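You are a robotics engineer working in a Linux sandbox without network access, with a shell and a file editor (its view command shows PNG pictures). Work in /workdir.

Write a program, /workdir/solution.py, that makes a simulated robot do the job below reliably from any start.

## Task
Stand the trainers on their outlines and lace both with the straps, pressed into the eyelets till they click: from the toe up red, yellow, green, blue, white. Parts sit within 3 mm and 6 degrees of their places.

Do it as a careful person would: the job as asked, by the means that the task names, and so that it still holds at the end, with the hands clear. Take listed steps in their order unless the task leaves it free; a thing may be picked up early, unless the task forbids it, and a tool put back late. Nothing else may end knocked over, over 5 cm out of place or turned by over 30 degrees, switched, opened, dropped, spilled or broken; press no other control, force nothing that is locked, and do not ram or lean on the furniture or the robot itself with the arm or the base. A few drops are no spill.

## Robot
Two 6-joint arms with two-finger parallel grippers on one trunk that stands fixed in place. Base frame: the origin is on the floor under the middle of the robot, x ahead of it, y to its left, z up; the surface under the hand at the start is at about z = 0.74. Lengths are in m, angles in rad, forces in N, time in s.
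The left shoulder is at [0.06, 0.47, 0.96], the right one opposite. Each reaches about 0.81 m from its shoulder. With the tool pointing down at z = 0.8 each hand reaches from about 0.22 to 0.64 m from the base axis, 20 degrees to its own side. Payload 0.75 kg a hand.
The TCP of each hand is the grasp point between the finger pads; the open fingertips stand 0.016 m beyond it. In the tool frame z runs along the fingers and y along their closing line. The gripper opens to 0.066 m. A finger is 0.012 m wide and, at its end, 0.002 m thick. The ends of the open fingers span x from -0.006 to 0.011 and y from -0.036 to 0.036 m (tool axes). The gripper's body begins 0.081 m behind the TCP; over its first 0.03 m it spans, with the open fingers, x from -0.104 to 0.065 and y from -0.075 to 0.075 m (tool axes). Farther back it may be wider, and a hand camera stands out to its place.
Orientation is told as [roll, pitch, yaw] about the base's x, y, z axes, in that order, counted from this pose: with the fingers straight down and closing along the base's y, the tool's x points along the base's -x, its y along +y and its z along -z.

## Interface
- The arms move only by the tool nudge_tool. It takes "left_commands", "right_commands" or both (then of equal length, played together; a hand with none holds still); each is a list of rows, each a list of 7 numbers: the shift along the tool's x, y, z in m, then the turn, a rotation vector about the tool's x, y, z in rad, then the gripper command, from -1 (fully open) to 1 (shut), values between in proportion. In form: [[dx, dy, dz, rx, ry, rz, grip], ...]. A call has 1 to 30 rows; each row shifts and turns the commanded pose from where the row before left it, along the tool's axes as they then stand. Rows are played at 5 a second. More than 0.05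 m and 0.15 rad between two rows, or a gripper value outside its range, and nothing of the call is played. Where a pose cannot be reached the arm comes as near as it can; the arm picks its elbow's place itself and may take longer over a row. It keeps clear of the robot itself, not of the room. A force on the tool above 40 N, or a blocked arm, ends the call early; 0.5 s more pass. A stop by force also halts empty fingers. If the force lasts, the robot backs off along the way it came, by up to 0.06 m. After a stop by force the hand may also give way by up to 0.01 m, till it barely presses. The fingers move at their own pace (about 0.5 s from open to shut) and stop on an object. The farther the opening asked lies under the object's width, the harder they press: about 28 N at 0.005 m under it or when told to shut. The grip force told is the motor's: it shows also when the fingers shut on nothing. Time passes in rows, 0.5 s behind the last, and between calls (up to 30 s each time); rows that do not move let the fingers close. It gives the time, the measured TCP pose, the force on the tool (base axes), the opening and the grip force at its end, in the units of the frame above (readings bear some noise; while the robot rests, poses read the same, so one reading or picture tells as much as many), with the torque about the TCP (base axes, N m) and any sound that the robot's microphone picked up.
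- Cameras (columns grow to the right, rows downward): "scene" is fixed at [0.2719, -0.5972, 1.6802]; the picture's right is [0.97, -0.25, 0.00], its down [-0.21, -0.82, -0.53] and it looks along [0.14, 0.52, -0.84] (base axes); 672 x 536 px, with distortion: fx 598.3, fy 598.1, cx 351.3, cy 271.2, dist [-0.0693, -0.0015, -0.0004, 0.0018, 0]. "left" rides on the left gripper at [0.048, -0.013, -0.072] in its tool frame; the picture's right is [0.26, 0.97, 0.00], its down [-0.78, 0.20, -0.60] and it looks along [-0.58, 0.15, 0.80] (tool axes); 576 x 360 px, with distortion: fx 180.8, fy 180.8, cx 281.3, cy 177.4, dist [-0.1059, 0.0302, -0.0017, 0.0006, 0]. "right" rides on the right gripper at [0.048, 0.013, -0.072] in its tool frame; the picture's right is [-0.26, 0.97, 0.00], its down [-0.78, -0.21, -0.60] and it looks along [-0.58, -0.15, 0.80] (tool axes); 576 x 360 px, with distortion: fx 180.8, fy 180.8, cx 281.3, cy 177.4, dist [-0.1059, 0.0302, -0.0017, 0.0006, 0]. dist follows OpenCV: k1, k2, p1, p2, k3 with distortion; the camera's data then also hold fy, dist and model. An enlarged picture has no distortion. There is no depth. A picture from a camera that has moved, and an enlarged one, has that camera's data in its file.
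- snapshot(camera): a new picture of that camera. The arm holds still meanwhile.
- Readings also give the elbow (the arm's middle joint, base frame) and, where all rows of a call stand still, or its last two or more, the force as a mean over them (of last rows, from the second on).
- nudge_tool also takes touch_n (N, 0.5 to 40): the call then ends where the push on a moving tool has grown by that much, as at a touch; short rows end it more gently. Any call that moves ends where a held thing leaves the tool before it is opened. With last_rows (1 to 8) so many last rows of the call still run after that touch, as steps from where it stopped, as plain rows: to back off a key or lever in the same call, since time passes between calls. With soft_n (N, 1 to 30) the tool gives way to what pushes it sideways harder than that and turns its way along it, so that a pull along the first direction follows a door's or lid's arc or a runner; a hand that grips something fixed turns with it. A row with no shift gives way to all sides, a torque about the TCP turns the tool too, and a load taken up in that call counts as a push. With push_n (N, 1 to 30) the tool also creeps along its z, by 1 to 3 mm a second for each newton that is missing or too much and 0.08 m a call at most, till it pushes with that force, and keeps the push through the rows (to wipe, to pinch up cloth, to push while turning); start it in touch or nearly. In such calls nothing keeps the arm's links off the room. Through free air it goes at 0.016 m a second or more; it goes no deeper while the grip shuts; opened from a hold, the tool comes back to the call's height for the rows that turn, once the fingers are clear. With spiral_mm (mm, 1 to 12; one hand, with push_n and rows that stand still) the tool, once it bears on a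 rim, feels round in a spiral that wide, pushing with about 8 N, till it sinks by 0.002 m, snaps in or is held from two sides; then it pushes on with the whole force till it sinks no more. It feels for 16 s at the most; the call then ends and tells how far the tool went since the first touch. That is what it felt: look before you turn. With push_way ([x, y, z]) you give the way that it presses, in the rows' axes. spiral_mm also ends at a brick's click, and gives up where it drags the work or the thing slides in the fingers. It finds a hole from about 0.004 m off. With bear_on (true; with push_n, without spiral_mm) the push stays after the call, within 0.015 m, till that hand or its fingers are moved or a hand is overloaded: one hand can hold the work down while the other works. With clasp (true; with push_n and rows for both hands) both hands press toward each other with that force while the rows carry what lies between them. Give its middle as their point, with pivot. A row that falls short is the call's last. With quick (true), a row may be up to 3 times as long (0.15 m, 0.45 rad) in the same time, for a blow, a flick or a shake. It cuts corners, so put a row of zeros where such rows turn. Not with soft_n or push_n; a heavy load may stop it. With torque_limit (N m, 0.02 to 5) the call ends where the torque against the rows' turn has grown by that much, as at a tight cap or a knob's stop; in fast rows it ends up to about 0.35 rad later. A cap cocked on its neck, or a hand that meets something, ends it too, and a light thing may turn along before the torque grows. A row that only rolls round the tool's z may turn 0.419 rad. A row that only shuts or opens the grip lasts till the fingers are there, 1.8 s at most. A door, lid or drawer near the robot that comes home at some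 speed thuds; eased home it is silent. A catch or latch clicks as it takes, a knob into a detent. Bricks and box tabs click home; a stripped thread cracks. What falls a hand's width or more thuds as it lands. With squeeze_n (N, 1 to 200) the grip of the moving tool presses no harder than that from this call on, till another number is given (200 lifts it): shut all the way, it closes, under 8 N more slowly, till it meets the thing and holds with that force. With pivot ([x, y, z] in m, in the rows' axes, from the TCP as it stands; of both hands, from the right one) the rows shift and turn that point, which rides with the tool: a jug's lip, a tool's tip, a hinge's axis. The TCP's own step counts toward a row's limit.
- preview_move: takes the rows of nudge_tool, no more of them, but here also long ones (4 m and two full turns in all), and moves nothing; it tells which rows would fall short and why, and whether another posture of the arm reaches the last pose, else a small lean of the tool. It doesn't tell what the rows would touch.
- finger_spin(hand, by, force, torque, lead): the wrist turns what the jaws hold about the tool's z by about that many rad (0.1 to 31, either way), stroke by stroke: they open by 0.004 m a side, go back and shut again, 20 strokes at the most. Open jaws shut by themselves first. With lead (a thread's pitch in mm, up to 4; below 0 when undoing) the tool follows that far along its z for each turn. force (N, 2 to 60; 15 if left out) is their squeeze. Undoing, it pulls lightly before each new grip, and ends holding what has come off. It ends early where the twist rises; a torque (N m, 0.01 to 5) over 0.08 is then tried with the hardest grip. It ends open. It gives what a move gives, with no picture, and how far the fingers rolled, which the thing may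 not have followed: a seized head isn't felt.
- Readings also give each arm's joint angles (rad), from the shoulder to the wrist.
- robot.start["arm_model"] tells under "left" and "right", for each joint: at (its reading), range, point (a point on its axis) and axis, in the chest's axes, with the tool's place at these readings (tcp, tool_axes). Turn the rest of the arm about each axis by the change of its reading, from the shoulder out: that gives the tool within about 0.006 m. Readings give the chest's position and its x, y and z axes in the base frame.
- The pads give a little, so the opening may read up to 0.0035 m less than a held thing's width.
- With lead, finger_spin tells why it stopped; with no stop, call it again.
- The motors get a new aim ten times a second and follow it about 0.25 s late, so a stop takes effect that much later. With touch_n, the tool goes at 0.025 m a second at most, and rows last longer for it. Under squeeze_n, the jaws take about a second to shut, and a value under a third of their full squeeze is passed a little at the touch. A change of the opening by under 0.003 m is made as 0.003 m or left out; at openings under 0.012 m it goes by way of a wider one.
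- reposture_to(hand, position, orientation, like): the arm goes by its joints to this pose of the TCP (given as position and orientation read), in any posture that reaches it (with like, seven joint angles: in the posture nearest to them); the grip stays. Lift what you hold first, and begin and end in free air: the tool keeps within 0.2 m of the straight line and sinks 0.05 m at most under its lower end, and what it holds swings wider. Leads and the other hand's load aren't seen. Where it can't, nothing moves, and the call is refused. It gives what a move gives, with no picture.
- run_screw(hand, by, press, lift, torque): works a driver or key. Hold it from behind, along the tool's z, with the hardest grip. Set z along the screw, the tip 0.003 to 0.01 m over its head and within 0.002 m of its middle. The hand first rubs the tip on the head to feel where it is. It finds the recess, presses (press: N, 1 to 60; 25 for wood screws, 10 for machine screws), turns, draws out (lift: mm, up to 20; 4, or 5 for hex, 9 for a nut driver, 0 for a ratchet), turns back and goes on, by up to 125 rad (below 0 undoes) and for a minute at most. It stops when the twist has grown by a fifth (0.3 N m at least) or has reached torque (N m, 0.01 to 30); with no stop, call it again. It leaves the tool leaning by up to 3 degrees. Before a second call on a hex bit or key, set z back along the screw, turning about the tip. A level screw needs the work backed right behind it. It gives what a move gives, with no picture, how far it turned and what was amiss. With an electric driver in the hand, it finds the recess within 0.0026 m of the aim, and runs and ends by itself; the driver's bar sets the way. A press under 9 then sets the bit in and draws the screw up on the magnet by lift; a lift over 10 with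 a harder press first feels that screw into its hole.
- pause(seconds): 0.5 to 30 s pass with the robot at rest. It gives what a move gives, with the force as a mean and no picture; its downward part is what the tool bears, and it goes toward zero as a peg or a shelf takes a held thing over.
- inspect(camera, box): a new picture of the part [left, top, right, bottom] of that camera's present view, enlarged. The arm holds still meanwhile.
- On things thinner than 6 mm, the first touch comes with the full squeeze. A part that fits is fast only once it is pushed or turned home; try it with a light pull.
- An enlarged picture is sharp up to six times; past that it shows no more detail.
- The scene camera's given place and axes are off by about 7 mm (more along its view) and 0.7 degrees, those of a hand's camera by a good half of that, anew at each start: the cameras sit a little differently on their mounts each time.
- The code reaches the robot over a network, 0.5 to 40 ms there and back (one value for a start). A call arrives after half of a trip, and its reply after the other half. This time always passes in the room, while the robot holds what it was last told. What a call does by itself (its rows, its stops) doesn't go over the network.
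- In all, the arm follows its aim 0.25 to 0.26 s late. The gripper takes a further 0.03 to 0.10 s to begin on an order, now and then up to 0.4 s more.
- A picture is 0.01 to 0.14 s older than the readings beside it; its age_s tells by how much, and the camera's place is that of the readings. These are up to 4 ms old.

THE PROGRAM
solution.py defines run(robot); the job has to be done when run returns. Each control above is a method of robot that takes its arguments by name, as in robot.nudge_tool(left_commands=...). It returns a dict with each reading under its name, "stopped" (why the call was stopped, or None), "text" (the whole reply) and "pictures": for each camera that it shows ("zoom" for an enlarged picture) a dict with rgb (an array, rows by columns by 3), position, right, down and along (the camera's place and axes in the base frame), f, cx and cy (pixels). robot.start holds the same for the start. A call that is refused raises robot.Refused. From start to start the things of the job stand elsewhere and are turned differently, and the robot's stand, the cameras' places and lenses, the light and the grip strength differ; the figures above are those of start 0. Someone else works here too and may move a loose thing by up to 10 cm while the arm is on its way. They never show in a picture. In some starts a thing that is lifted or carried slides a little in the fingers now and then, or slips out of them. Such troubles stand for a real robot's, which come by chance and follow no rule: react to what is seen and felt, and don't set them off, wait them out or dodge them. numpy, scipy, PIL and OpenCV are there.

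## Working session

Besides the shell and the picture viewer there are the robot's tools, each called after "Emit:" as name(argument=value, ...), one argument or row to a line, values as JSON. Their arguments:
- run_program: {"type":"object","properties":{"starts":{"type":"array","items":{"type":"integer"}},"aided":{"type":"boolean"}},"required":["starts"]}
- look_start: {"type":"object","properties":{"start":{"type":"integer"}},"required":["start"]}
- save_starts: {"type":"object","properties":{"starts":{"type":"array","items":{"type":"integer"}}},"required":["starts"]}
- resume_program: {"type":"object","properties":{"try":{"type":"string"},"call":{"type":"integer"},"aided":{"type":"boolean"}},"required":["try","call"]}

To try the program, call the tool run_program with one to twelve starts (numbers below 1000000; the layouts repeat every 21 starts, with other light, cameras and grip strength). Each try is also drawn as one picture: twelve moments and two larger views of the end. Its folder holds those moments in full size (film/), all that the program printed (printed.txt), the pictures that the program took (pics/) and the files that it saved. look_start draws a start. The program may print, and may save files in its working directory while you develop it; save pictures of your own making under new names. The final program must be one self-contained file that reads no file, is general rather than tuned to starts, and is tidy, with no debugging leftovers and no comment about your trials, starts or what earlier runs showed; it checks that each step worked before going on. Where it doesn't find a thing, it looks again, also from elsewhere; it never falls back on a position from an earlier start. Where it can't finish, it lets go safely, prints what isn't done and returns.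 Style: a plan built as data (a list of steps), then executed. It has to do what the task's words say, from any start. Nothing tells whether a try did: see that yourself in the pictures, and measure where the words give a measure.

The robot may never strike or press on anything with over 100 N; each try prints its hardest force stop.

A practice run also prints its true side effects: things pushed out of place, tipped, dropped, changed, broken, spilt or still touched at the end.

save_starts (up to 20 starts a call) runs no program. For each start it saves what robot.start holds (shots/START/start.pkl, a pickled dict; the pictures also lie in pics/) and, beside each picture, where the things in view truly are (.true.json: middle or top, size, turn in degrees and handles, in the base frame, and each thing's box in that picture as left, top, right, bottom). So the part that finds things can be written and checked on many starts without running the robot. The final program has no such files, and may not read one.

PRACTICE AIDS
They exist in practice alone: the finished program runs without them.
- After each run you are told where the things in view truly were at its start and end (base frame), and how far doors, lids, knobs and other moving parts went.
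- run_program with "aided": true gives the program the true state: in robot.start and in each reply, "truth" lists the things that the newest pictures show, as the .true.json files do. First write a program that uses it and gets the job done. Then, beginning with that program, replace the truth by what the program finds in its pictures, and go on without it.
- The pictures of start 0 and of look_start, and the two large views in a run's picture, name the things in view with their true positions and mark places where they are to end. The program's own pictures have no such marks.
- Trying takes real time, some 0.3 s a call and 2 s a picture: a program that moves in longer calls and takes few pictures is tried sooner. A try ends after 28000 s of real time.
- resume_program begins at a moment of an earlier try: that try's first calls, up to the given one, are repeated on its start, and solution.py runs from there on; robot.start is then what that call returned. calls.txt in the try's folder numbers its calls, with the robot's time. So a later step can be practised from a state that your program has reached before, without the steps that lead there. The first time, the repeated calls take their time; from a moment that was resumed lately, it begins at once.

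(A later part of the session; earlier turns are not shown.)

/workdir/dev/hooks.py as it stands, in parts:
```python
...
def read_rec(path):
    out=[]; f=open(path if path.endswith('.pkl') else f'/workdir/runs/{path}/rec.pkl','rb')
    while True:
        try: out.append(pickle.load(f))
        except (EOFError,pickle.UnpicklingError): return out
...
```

```bash
cd /workdir; for f in runs/021_start*/printed.txt runs/020_start*/printed.txt runs/019_start*/printed.txt; do grep -v '^$' $f | grep -B4 -A2 'pop' | sed 's/  */ /g; s/\[ /[/g; s/ \]/]/g' | cut -c1-175 | sed "s/^/${f:14:2} /"; done | head -70
```

```text
21 190s measure [0.5 -0.9 12.4] [-0.3 0.4 -0.9] shoe [1.1 -1.2 -3.1] [-0. -0.2 -0.1] hold True w14.7 sup 0.81/199 [0.3 0.3 -0.4] [-1.9 0. -2.]
21 192s measure [-0. -0.5 1.7] [-2.2 -0.3 0.7] shoe [1. -1.1 -3.3] [-0.1 -0. -0.1] hold True w14.7 sup 0.79/205 [0.1 0.4 -0.3] [-3.7 -0.4 -1.3]
21 195s note left snap F [2.2 -0.7 18.1]
21 195s press None [0.3 -0.3 -0.3] [-2.1 -0.3 0.9] F[2.2 -0.7 18.1]
21 198s note left pop F [-2.8 4.5 -0.4]
21 205s note left stopped in row 2 (left hand): the force on the tool passed its limit at 40 N (the readings F [-1.8 2. 0.8]
21 205s press None [6.2 3.2 -12.4] [-0.3 -0.3 1.4] F[-1.8 2. 0.8]
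21 --
21 271s measure [-1. 0.5 11.] [-0.3 -0.2 1.1] shoe [-0.8 0.2 -2.1] [0.4 -0.3 0.6] hold True w14.7 sup 0.71/182 [-0.3 1.8 0.6] [8. -1.6 3.7]
21 273s measure [0.2 0.1 3.2] [-0.8 0.2 -0.6] shoe [-0.1 1.4 -2.3] [0.6 -0.5 -0.1] hold True w14.7 sup 0.70/188 [-0.2 1.8 0.7] [7.3 -1. 2.8]
21 276s note right snap F [4.4 6.5 16.5]
21 276s press None [-0.4 0.7 -0.1] [-0.7 0.3 -0.5] F[4.4 6.5 16.5]
21 278s note right pop F [-3. -3.8 0.9]
21 281s note right snap F [8.5 11.3 11.3]
21 281s press None [-0.3 1.3 -1.2] [-0.5 0.1 -0.4] F[8.5 11.3 11.3]
21 --
21 438s measure [-0.9 12.2 22.3] [-1.2 -0. 1.1] shoe [0.7 1.4 -1.9] [0.5 -0.5 -0.4] hold True w14.7 sup 0.82/210 [0.1 -0.8 -1.] [-1.5 -1.3 0.9]
21 439s measure [-1.9 5.7 17.9] [-0.1 0.3 0.8] shoe [0.4 1.3 -2.1] [0.4 -0.3 -0.6] hold True w14.7 sup 0.84/216 [0.1 -0.5 -0.9] [-1.3 -1.4 1.4]
21 441s measure [-1.3 1.6 11.6] [-1.7 -0.3 0.7] shoe [0.6 1.3 -2.1] [0.5 -0.5 -0.5] hold True w14.7 sup 0.76/208 [0. 0. -0.6] [-3.2 -1.9 2.3]
21 442s measure [0.4 0.1 10.6] [-1.1 0.1 0.] shoe [0.9 1.1 -2.3] [0.4 -0.5 -0.5] hold True w14.7 sup 0.81/222 [0.1 0.2 -0.4] [-4.2 -1.6 1.9]
21 444s note right pop F [-13.4 -11.4 8.4]
21 444s measure [2.3 -0.7 5.4] [-0.4 0.3 -0.2] shoe [1.2 1.2 -2.5] [0.5 -0.5 -0.4] hold True w14.7 sup 0.77/230 [0. 0.3 -0.4] [-4.1 -1. 1.6]
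21 448s measure [0.3 4.1 12.3] [0.5 0.3 0.4] shoe [1.2 1.3 -2.3] [0.4 -0.4 -0.5] hold True w14.7 sup 0.84/237 [0. 0.2 -0.5] [-3.7 -1.1 1.8]
21 --
21 646s measure [0.6 0.9 14.] [-0.8 0.5 -0.4] shoe [2.4 -1.6 -3.] [-0.1 -0.6 -0.2] hold True w14.7 sup 0.80/206 [0.2 -2.9 -1.] [-2.6 0.7 -1.5]
21 648s measure [-0.4 -0.9 1.3] [-4. -0.1 0.4] shoe [2.2 -1.5 -3.2] [-0.2 -0.7 -0.1] hold True w14.7 sup 0.79/231 [0. -2.7 -0.6] [-6.4 0.6 -1.1]
21 650s note left snap F [2.1 -2.2 13.7]
21 650s press None [0.1 -1.1 0.] [-3.6 -0.1 0.9] F[2.1 -2.2 13.7]
21 653s note left pop F [-6.2 8. -1.1]
21 660s note left stopped in row 2 (left hand): the force on the tool passed its limit at 40 N (the readings F [-3.8 5. 0.4]
21 660s press None [0.5 2.2 -5.6] [-2.5 0.1 1.] F[-3.8 5. 0.4]
24 349s measure [-1.2 0.4 10.9] [-0.4 -0.2 1.] shoe [1.9 2. -2.4] [0.6 -0.4 -0.] hold True w14.8 sup 0.78/202 [-0.4 1.5 0.1] [7.5 -1.3 3.2]
24 351s measure [0.3 -0.2 2.4] [-0.6 0.8 -0.6] shoe [1.7 1.9 -2.7] [0.7 -0.4 0.2] hold True w14.8 sup 0.73/209 [-0.2 1.4 0.1] [7. -0.9 2.9]
24 353s note right snap F [-1.4 1. 14.4]
24 353s press None [-0.2 -0.3 0.1] [-0.5 0.7 -0.7] F[-1.4 1. 14.4]
24 355s note right pop F [-4.6 -5.1 -0.2]
24 358s note right snap F [4.4 4.7 11.8]
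24 358s press None [-0.7 1.3 -1.2] [-0.1 0.5 -0.9] F[4.4 4.7 11.8]
25 464s measure [-0.5 0.6 11.7] [-0.1 0.3 0.1] shoe [2. -1.1 -1.9] [-0.4 -0.4 0.2] hold True w15.0 sup 0.82/222 [0.2 0.7 -0.5] [-2.3 1.3 -2.9]
25 466s measure [-0.3 -0.5 2.2] [0.1 -0.3 0.3] shoe [1.9 -0.6 -2.1] [-0.3 -0.5 0.3] hold True w15.0 sup 0.73/216 [0.2 0.7 -0.4] [-2. 0.8 -2.5]
25 467s note left snap F [-7.3 9.5 10.7]
25 467s press None [0.2 -0.2 0.1] [0.2 -0.5 0.3] F[-7.3 9.5 10.7]
25 469s note left pop F [-6. 9.9 2.8]
25 474s note left stopped in row 2 (left hand): the force on the tool passed its limit at 40 N (the readings F [-0.4 -0.2 0.1]
25 474s press None [0.7 2.2 -3.7] [1.1 0.2 0.8] F[-0.4 -0.2 0.1]
25 --
25 520s measure [0.1 0.5 9.4] [-1.5 0.2 -0.5] shoe [3.4 -1. -1.4] [-0.4 -0.5 0.5] hold True w15.0 sup 0.80/230 [0.2 -0. -0.5] [-2. 0.5 -1.6]
25 522s measure [-0.2 -1. 1.2] [-2.2 -0.1 0.4] shoe [2.8 -0.5 -1.7] [-0.4 -0.5 0.3] hold True w15.0 sup 0.72/220 [0.1 0. -0.4] [-3.9 0.3 -1.3]
25 524s note left snap F [-7.3 8.9 12.8]
25 524s press None [0.3 -0.8 0.] [-2. -0.1 0.7] F[-7.3 8.9 12.8]
25 526s note left pop F [-2. 1.1 4.9]
25 533s note left stopped in row 2 (left hand): the force on the tool passed its limit at 40 N (the readings F [-1.7 1.8 0.4]
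25 533s press None [0.4 0.8 -3.2] [-1.4 0.7 0.9] F[-1.7 1.8 0.4]
33 335s measure [0.5 -0.4 11.6] [-0.9 0.2 0.1] shoe [0.1 0.2 -2.6] [-0.1 -0.3 0.8] hold True w14.8 sup 0.74/196 [0.1 0.6 -1.1] [-5.1 0.7 -3.]
33 337s measure [-0.8 -0.2 4.] [2.3 0.3 0.6] shoe [1.4 -0. -2.9] [-0.1 -0.3 0.8] hold True w14.8 sup 0.64/181 [0.2 1.2 -1.1] [-2.1 0.6 -2.7]
33 339s note left snap F [-3.4 3.4 14.4]
33 339s press None [0.3 -0.2 -0.2] [2.8 0.4 0.7] F[-3.4 3.4 14.4]
33 341s note left pop F [3.6 -6.7 2.4]
33 349s note left stopped in row 2 (left hand): the force on the tool passed its limit at 40 N (the readings F [-12.9 17.2 -0.6]
33 349s press None [1. 1.4 -3.6] [3.9 1.4 1.6] F[-12.9 17.2 -0.6]
33 --
33 548s measure [0.9 0.3 11.6] [-2.8 0.6 -0.9] shoe [1.7 0.7 -2.4] [-0.1 -0.5 0.9] hold True w14.8 sup 0.74/193 [0.3 -1. 0.3] [-4.2 -0.2 -1.7]
33 550s measure [-0.3 -1. 2.2] [-0.9 -0.3 0.9] shoe [0.8 0.5 -2.7] [-0.1 -0.3 0.8] hold True w14.8 sup 0.76/207 [0.1 -0.9 0.4] [-4.6 -0.4 -1.1]
33 552s note left snap F [-9.9 14.4 11.7]
33 552s press None [0.1 -0.5 -0.2] [-0.6 -0.4 1.] F[-9.9 14.4 11.7]
33 554s note left pop F [-5. 8.1 3.2]
33 561s note left stopped in row 2 (left hand): the force on the tool passed its limit at 40 N (the readings F [-7.7 11.6 0.1]
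33 561s press None [-0. 2.4 -4.1] [0.2 0.1 1.5] F[-7.7 11.6 0.1]
34 360s note right stopped in row 2 (right hand): the force on the tool passed its limit at 40 N (the reading F [-2.6 -5.3 0.5]
34 360s press None [-0.2 7.7 -9.5] [2.1 0.6 -1.2] F[-2.6 -5.3 0.5]sed: -e expression #1, char 8: unknown option to 's'
sed: -e expression #1, char 8: unknown option to 's'
sed: -e expression #1, char 8: unknown option to 's'
sed: -e expression #1, char 8: unknown option to 's'
sed: -e expression #1, char 8: unknown option to 's'
```

```bash
cd /workdir; cat tmp/calls.py; python tmp/calls.py 035_start8 299 306 | cut -c1-260;  python tmp/calls.py 035_start8 184 195 | cut -c1-200
```

```text
import sys; sys.path.insert(0,'/workdir/dev')
from hooks import *
R=read_rec(sys.argv[1]); t0,t1=float(sys.argv[2]),float(sys.argv[3]); full=len(sys.argv)>4
for i,(n,k,r) in enumerate(R):
    if n!='inspect' and t0<=r.get('t',-1)<=t1:
        a='left' if 'left_commands' in k else 'right'; rows=np.array(k.get(a+'_commands',[[0]*7]))
        print(i,r['t'],a,len(rows),(rows[:,:3].sum(0)*1e3).round(1),'g%.2f'%rows[-1,6],r[a+'_position'],'w',r[a+'_gripper_width'],r[a+'_finger_force'],'F',r[a+'_contact_force'],r.get('heard',''),r['stopped'] or '',r[a+'_joint angles'] if full else '')
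        if full: print('    ',[l[:300] for l in r['text'].split('\n') if not l.startswith(('left_','right_','t:','chest'))])
260 299.1 right 4 [-4.2  0.5  9.2] g1.00 [0.5277, -0.107, 0.8812] w 0.0147 32.7 F [-11.6, -14.2, 1.2]   
262 300.5 right 3 [-0.7  0.6  7.3] g1.00 [0.5333, -0.1078, 0.8754] w 0.0147 33.0 F [-12.2, -11.5, 3.3]   
264 302.6 right 6 [15.  -1.5 10.4] g1.00 [0.534, -0.1073, 0.8651] w 0.0147 33.1 F [0.0, 1.2, 7.5] pop  
266 303.9 right 2 [ 9.1 -2.8  5.2] g1.00 [0.5342, -0.1074, 0.864] w 0.0147 33.2 F [-3.8, -5.3, 9.5]   
267 304.9 right 2 [ 9.  -2.8  5.2] g1.00 [0.5339, -0.1077, 0.8631] w 0.0147 32.9 F [1.6, 0.4, 15.0] snap  
268 305.6 right 1 [-30.6   6.7 -20.3] g1.00 [0.5338, -0.1077, 0.8634] w 0.0147 32.9 F [-5.2, -4.6, -1.9]   
175 184.8 right 6 [15.9 -3.5 10.6] g1.00 [0.5136, -0.1052, 0.8553] w 0.0147 33.3 F [1.1, 3.0, 6.4]   
177 186.0 right 2 [ 8.8 -2.6  4.6] g1.00 [0.5136, -0.1052, 0.8548] w 0.0147 33.2 F [0.4, 1.3, 10.0]   
178 187.0 right 2 [ 8.8 -2.7  4.6] g1.00 [0.5136, -0.1053, 0.854] w 0.0147 33.1 F [2.3, 2.2, 14.7] snap  
179 187.7 right 1 [-29.9   7.5 -19.3] g1.00 [0.5135, -0.1054, 0.8543] w 0.0147 32.6 F [1.4, 1.9, -1.5]   
180 189.2 right 4 [-18.    3.1 -14.2] g1.00 [0.512, -0.1069, 0.8562] w 0.0147 33.2 F [6.0, 7.9, -10.7]   
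182 190.5 right 2 [31.7 -8.7 21.1] g1.00 [0.5116, -0.1072, 0.8542] w 0.0147 33.1 F [2.7, 1.3, 5.0]   
183 191.2 right 1 [-12.3   2.5  -9.3] g1.00 [0.5116, -0.1072, 0.8544] w 0.0147 32.9 F [6.6, 8.4, -1.8]   
184 192.2 right 1 [0. 0. 0.] g0.28 [0.5115, -0.1073, 0.8543] w 0.0237 0.1 F [5.7, 6.4, -2.1]   
185 193.7 right 5 [ -4.9   0.1 -32.4] g0.28 [0.4926, -0.1069, 0.8705] w 0.0237 0.1 F [12.1, 12.9, -6.4]   
186 194.7 right 1 [0. 0. 0.] g0.00 [0.4924, -0.107, 0.8707] w 0.0237 0.1 F [11.6, 12.6, -7.3]   
```

```bash
cd /workdir; cat > dev/e14.py <<'EOF'
from e6 import *
def tru(robot,name):
    r=robot.snapshot(camera='right'); tr=r['truth']; tr=tr['things'] if isinstance(tr,dict) else tr
    print('   >',name,[(t['name'][:8],t['centre'],t['yaw'],t['tilt']) for t in tr if t['centre'][2]>.8 and t['centre'][1]<-.03 and 'tongue' not in t['name']],flush=True)
def go(robot,rows,name):
    r=robot.nudge_tool(right_commands=rows); print(r['t'],r['right_position'],r['right_contact_force'],r.get('heard',''),r['stopped']); tru(robot,name)
@guarded
def run(robot):
    R=read_rec('035_start8'); tru(robot,'start')
    if robot.start['t']>290:
        for row in R[264][1]['right_commands']: go(robot,[row],'down')
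    else:
        for k in range(4): go(robot,[[-.0045,.0008,-.0040,0,0,0,1]],'up')
EOF
cat > solution.py <<'EOF'
import sys; sys.path.insert(0,'/workdir/dev'); import e14
def run(robot): e14.run(robot)
EOF
```

```text
(no output)
```

Emit:
resume_program(
  try="035_start8",
  call=181,
  aided=true,
)

```text
start 8: the program ran to its end; ended at 193 s after 9 calls; force stops 0; side effects: tr red left is still touched; picture: runs/036_start8/film.png
truly, at the start (base frame, m): washed left trainer middle [0.575, -0.244, 0.801], turned 93.0 degrees; washed right trainer middle [0.56, 0.186, 0.801], turned 90.0 degrees; yellow lace strap middle [0.605, -0.363, 0.757], turned -90.0 degrees; green lace strap middle [0.445, -0.363, 0.757], turned -90.0 degrees; blue lace strap middle [0.295, -0.263, 0.744], turned 7.0 degrees; white lace strap middle [0.332, -0.173, 0.744], turned 120.0 degrees; red lace strap middle [0.302, 0.11, 0.744], turned -96.0 degrees; yellow lace strap middle [0.351, 0.099, 0.744], turned -88.0 degrees; green lace strap middle [0.68, 0.296, 0.744], turned -154.0 degrees; blue lace strap middle [0.469, 0.275, 0.757], turned -172.0 degrees; white lace strap middle [0.325, 0.299, 0.744], turned 130.0 degrees; tongue of the washed right trainer middle [0.562, 0.187, 0.828], turned to -0.0 degrees (shut 0.0, open 50.0); tongue of the washed left trainer middle [0.577, -0.246, 0.828], turned to -0.0 degrees (shut 0.0, open 50.0); blue foam bottle middle [0.53, 0.415, 0.793], turned -90.0 degrees
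truly, at the end (base frame, m): washed left trainer middle [0.555, -0.098, 0.831], turned 89.0 degrees; washed right trainer middle [0.559, 0.036, 0.813], turned 90.0 degrees; red lace strap middle [0.525, -0.099, 0.859], turned 88.0 degrees; yellow lace strap middle [0.605, -0.363, 0.757], turned -90.0 degrees; green lace strap middle [0.445, -0.363, 0.757], turned -90.0 degrees; blue lace strap middle [0.295, -0.263, 0.744], turned 7.0 degrees; white lace strap middle [0.332, -0.173, 0.744], turned 120.0 degrees; red lace strap middle [0.302, 0.11, 0.744], turned -96.0 degrees; yellow lace strap middle [0.351, 0.099, 0.744], turned -88.0 degrees; green lace strap middle [0.68, 0.296, 0.744], turned -154.0 degrees; blue lace strap middle [0.469, 0.275, 0.757], turned -172.0 degrees; white lace strap middle [0.325, 0.299, 0.744], turned 130.0 degrees; tongue of the washed left trainer middle [0.561, -0.1, 0.857], turned to -0.0 degrees (shut 0.0, open 50.0); tongue of the washed right trainer middle [0.561, 0.038, 0.84], turned to -0.0 degrees (shut 0.0, open 50.0); leaflet middle [0.833, -0.073, 0.882], turned -93.0 degrees; cartridge cap middle [0.6, -0.457, 0.753], turned -90.0 degrees
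truly, parts that move: tongue of the washed right trainer turns from 0 (shut) to 50 (open) degrees: -0 at the start, -0 to -0 on the way, -0 at the end; tongue of the washed left trainer turns from 0 (shut) to 50 (open) degrees: -0 at the start, -0 to -0 on the way, -0 at the end
```

Emit:
resume_program(
  try="035_start8",
  call=263,
  aided=true,
)

```text
start 8: the program ran to its end; ended at 306 s after 13 calls; force stops 0; side effects: tr yellow left is still touched; picture: runs/037_start8/film.png
truly, at the start (base frame, m): washed left trainer middle [0.575, -0.244, 0.801], turned 93.0 degrees; washed right trainer middle [0.56, 0.186, 0.801], turned 90.0 degrees; yellow lace strap middle [0.605, -0.363, 0.757], turned -90.0 degrees; green lace strap middle [0.445, -0.363, 0.757], turned -90.0 degrees; blue lace strap middle [0.295, -0.263, 0.744], turned 7.0 degrees; white lace strap middle [0.332, -0.173, 0.744], turned 120.0 degrees; red lace strap middle [0.302, 0.11, 0.744], turned -96.0 degrees; yellow lace strap middle [0.351, 0.099, 0.744], turned -88.0 degrees; green lace strap middle [0.68, 0.296, 0.744], turned -154.0 degrees; blue lace strap middle [0.469, 0.275, 0.757], turned -172.0 degrees; white lace strap middle [0.325, 0.299, 0.744], turned 130.0 degrees; tongue of the washed right trainer middle [0.562, 0.187, 0.828], turned to -0.0 degrees (shut 0.0, open 50.0); tongue of the washed left trainer middle [0.577, -0.246, 0.828], turned to -0.0 degrees (shut 0.0, open 50.0); blue foam bottle middle [0.53, 0.415, 0.793], turned -90.0 degrees
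truly, at the end (base frame, m): washed left trainer middle [0.558, -0.099, 0.813], turned 90.0 degrees; washed right trainer middle [0.558, 0.038, 0.813], turned 90.0 degrees; red lace strap middle [0.512, -0.101, 0.829], turned 91.0 degrees; yellow lace strap middle [0.54, -0.101, 0.846], turned -90.0 degrees; blue lace strap middle [0.295, -0.263, 0.744], turned 7.0 degrees; white lace strap middle [0.332, -0.173, 0.744], turned 120.0 degrees; red lace strap middle [0.524, 0.039, 0.836], turned 90.0 degrees; yellow lace strap middle [0.351, 0.099, 0.744], turned -88.0 degrees; green lace strap middle [0.68, 0.296, 0.744], turned -154.0 degrees; blue lace strap middle [0.469, 0.275, 0.757], turned -172.0 degrees; white lace strap middle [0.325, 0.299, 0.744], turned 130.0 degrees; tongue of the washed left trainer middle [0.56, -0.101, 0.84], turned to -0.0 degrees (shut 0.0, open 50.0); tongue of the washed right trainer middle [0.56, 0.039, 0.84], turned to -0.0 degrees (shut 0.0, open 50.0); leaflet middle [0.833, -0.073, 0.882], turned -93.0 degrees; cartridge cap middle [0.6, -0.457, 0.753], turned -90.0 degrees; scent cartridge middle [0.685, -0.46, 0.765], turned -90.0 degrees
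truly, parts that move: tongue of the washed right trainer turns from 0 (shut) to 50 (open) degrees: -0 at the start, -0 to -0 on the way, -0 at the end; tongue of the washed left trainer turns from 0 (shut) to 50 (open) degrees: -0 at the start, -0 to -0 on the way, -0 at the end
```

```bash
cd /workdir; grep -v '^$' runs/036_start8/printed.txt | cut -c1-250; grep -v '^$' runs/037_start8/printed.txt | cut -c1-250; ls runs/037_start8/pics
```

```text
   > start [('washed l', [0.559, -0.097, 0.816], 90.0, 1), ('red lace', [0.525, -0.099, 0.84], 89.0, 1), ('leaflet', [0.833, -0.073, 0.882], -93.0, 0)]
190.4 [0.5129, -0.1059, 0.8616] [9.3, 8.4, -13.3]  None
   > up [('washed l', [0.559, -0.097, 0.82], 90.0, 1), ('red lace', [0.525, -0.099, 0.843], 89.0, 1), ('leaflet', [0.833, -0.073, 0.882], -93.0, 0)]
191.3 [0.5122, -0.1066, 0.8657] [1.6, -0.1, -12.4]  None
   > up [('washed l', [0.557, -0.098, 0.822], 90.0, 4), ('red lace', [0.524, -0.099, 0.847], 88.0, 4), ('leaflet', [0.833, -0.073, 0.882], -93.0, 0)]
192.1 [0.5122, -0.1063, 0.8721] [2.0, 0.2, -12.3]  None
   > up [('washed l', [0.555, -0.099, 0.827], 90.0, 6), ('red lace', [0.524, -0.1, 0.853], 88.0, 6), ('leaflet', [0.833, -0.073, 0.882], -93.0, 0)]
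192.9 [0.5133, -0.1051, 0.8774] [1.5, 0.0, -13.0]  None
   > up [('washed l', [0.555, -0.098, 0.831], 89.0, 8), ('red lace', [0.525, -0.099, 0.859], 88.0, 8), ('leaflet', [0.833, -0.073, 0.882], -93.0, 0)]
   > start [('washed l', [0.558, -0.098, 0.813], 90.0, 0), ('red lace', [0.524, -0.1, 0.836], 89.0, 0), ('yellow l', [0.54, -0.101, 0.857], -90.0, 1), ('leaflet', [0.833, -0.073, 0.882], -93.0, 0)]
301.7 [0.5338, -0.1087, 0.8739] [1.4, 2.6, 4.6]  None
   > down [('washed l', [0.558, -0.098, 0.813], 90.0, 0), ('red lace', [0.524, -0.1, 0.836], 89.0, 0), ('yellow l', [0.54, -0.102, 0.855], -90.0, 1), ('leaflet', [0.833, -0.073, 0.882], -93.0, 0)]
302.5 [0.5335, -0.1087, 0.8705] [-0.4, 0.8, 5.2]  None
   > down [('washed l', [0.558, -0.098, 0.813], 90.0, 0), ('red lace', [0.524, -0.1, 0.836], 89.0, 0), ('yellow l', [0.54, -0.102, 0.852], -90.0, 1), ('leaflet', [0.833, -0.073, 0.882], -93.0, 0)]
303.3 [0.5334, -0.1083, 0.8675] [-0.7, 0.0, 4.5] pop None
   > down [('washed l', [0.558, -0.098, 0.813], 90.0, 0), ('red lace', [0.513, -0.1, 0.829], 91.0, 95), ('yellow l', [0.539, -0.101, 0.849], -90.0, 1), ('leaflet', [0.833, -0.073, 0.882], -93.0, 0)]
304.1 [0.5335, -0.1077, 0.8659] [2.2, 2.4, 5.3]  None
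   > down [('washed l', [0.558, -0.099, 0.813], 90.0, 0), ('red lace', [0.512, -0.101, 0.829], 91.0, 95), ('yellow l', [0.54, -0.101, 0.847], -90.0, 1), ('leaflet', [0.833, -0.073, 0.882], -93.0, 0)]
304.8 [0.534, -0.1076, 0.8649] [-0.4, -0.6, 6.9]  None
   > down [('washed l', [0.558, -0.099, 0.813], 90.0, 0), ('red lace', [0.512, -0.101, 0.829], 91.0, 95), ('yellow l', [0.54, -0.101, 0.846], -90.0, 1), ('leaflet', [0.833, -0.073, 0.882], -93.0, 0)]
305.6 [0.534, -0.1075, 0.8648] [-1.3, -1.2, 7.0]  None
   > down [('washed l', [0.558, -0.099, 0.813], 90.0, 0), ('red lace', [0.512, -0.101, 0.829], 91.0, 95), ('yellow l', [0.54, -0.101, 0.846], -90.0, 1), ('leaflet', [0.833, -0.073, 0.882], -93.0, 0)]
300_zoom.json
300_zoom.png
301_right.json
301_right.png
303_right.json
303_right.png
305_right.json
305_right.png
307_right.json
307_right.png
309_right.json
309_right.png
311_right.json
311_right.png
313_right.json
313_right.png
```

```bash
cd /workdir; python - <<'EOF'
import cv2,numpy as np
ims=[cv2.resize(cv2.imread(f'/workdir/runs/037_start8/pics/{k}_right.png')[20:300,170:400],None,fx=2.4,fy=2.4,interpolation=cv2.INTER_CUBIC) for k in (305,307)]
im=np.hstack(ims); im=(255*(im/255.)**.6).astype(np.uint8); cv2.imwrite('/workdir/tmp/a.jpg',im)
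EOF
ls runs/037_start8/film
```

```text
00_189s.png
01_200s.png
02_210s.png
03_210s.png
04_225s.png
05_237s.png
06_254s.png
07_268s.png
08_283s.png
09_283s.png
10_299s.png
11_306s.png
```

View /workdir/tmp/a.jpg

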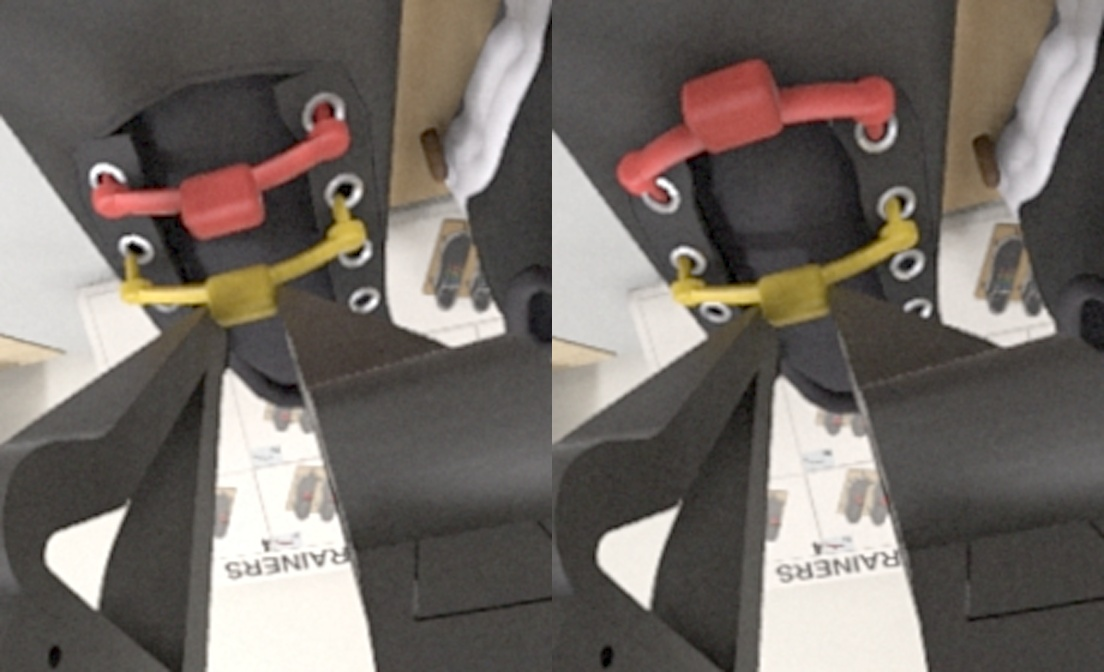

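```bash
cd /workdir; cat > tmp/pull2.py <<'EOF'
import re,sys,glob,numpy as np
num=lambda s:np.array([float(x) for x in re.findall(r'-?\d+\.?\d*',s)])
rows={}
for f in sorted(sum((glob.glob(f'/workdir/runs/{r}*/printed.txt') for r in sys.argv[1:]),[])):
    L=[l for l in open(f).read().split('\n') if l]
    for i,l in enumerate(L):
        if 'is_fast' in l:
            j=max(k for k in range(i) if ' measure ' in L[k]); b=num(L[j].split('measure')[1].split('hold')[0])
            ck=[x for x in L[i:] if 'checkpoint' in x]
            if ck: rows.setdefault(' '.join(ck[0].split()[-2:]),[]).append((f.split('/')[3][9:],b[:6]))
for k,v in rows.items():
    print(k)
    for s,b in v: print('  ',s.ljust(3),' '.join(f'{x:5.1f}' for x in b))
EOF
python tmp/pull2.py 035 | head -62 | paste - - | expand -t 45
```

```text
left red                                        18   -0.1  -0.8  -0.1  -1.9  -0.2  -0.5
   21   -0.2  -1.1  -0.1  -1.8   0.0  -0.5      22   -0.1  -1.1   0.1  -1.6   0.0  -1.4
   33    0.1  -0.7  -0.5   0.8   0.2  -0.1      34   -0.1  -1.0  -0.1  -2.1   0.0  -1.0
   4    -0.0  -0.9   0.2   0.0   0.3  -0.2      5    -0.2  -0.8  -0.0  -0.9  -0.2  -0.0
   8    -0.0  -0.9   0.2  -1.6   0.0  -0.9   right red
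   21    0.1  -1.1  -0.0  -0.9   0.2   0.4      22   -0.1  -0.7  -0.1   0.1   0.3   0.5
   33    0.0  -1.1  -0.1  -1.6   0.1   0.5      34    0.0  -1.1  -0.1  -1.0   0.2   0.0
   4    -0.0  -0.5  -0.1   0.5   0.1   0.5      5     0.0  -1.1  -0.2  -1.9   0.1   0.6
   8    -0.1  -1.3  -0.2  -1.8  -0.1   0.1   left yellow
   21   -0.2  -0.9  -0.2  -1.0  -0.3  -0.2      22   -0.3  -0.7  -0.1  -0.9  -0.1   0.9
   33   -0.1  -1.0  -0.1  -1.4   0.0   0.5      34   -0.1  -0.9  -0.1  -2.1  -0.0  -1.0
   4    -0.0  -1.1  -0.1  -1.3   0.1   0.3      5    -0.1  -1.2  -0.2  -1.2   0.3  -0.7
   8    -0.1  -1.0  -0.2  -1.7   0.0  -0.4   right yellow
   21    0.0  -1.2  -0.2  -1.7   0.0   0.6      22    0.0  -1.1  -0.1  -1.8   0.1   1.1
   33    0.0  -1.1  -0.1  -1.8   0.0   0.7      34   -0.0  -1.1  -0.1  -1.6   0.0   0.8
   4    -0.1  -0.5  -0.1   0.4   0.2   0.4      5    -0.0  -1.2  -0.2  -2.5  -0.1  -0.3
   8    -0.0  -1.1  -0.1  -1.5  -0.0   0.3   left green
   21    0.1  -0.7  -0.4   0.3  -0.2  -0.3      22   -0.2  -0.9  -0.1  -1.7  -0.3   0.5
   33    0.0  -1.0  -0.1  -1.8   0.1  -0.5      34   -0.1  -1.1  -0.8  -0.3  -0.4   0.1
   4    -0.1  -0.6  -0.7   1.5   0.6  -0.2      5    -0.1  -1.0  -0.2  -1.9  -0.1  -1.0
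   8    -0.1  -1.1  -0.2  -2.1   0.1  -0.7   right green
   21    0.0  -1.1  -0.2  -1.8   0.1   0.3      33   -0.2  -0.6  -0.2   0.5   0.2   0.3
   34   -0.0  -1.2  -0.2  -2.1   0.0   0.1      4    -0.0  -1.1  -0.2  -2.8  -0.1   0.7
   5    -0.0  -1.1  -0.2  -2.1   0.1   0.3      8    -0.1  -1.2  -0.2  -2.0  -0.1  -0.0
left blue                                       21   -0.1  -1.0  -0.2  -1.4  -0.1  -0.3
   34   -0.1  -1.0  -0.2  -1.8  -0.0  -0.3      8    -0.1  -1.0  -0.2  -1.5  -0.2  -0.3
right blue                                      21    0.0  -1.1  -0.2  -1.4  -0.1   0.2
   34    0.0  -1.1  -0.2  -1.5   0.1  -0.4   left white
   21    0.0  -1.7  -0.8  -2.7  -0.1   0.5      34   -0.1  -0.7  -0.3  -2.0   0.1   0.7
right white                                     21   -0.1  -1.0  -0.5  -2.0  -0.1   0.4
   34    0.1  -0.9  -0.4  -3.4   0.4  -0.6   
```

```bash
cd /workdir; ls; wc -l src/*.py
```

```text
dev
pics
runs
shots
solution.py
src
start0
tmp
  105 src/10_geometry.py
  176 src/20_shapes.py
  270 src/30_vision.py
  335 src/40_arm.py
   46 src/50_calibration.py
  168 src/60_spotting.py
  178 src/70_trainer.py
   75 src/75_grasps.py
  389 src/80_strap.py
  121 src/90_main.py
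 1863 total
```

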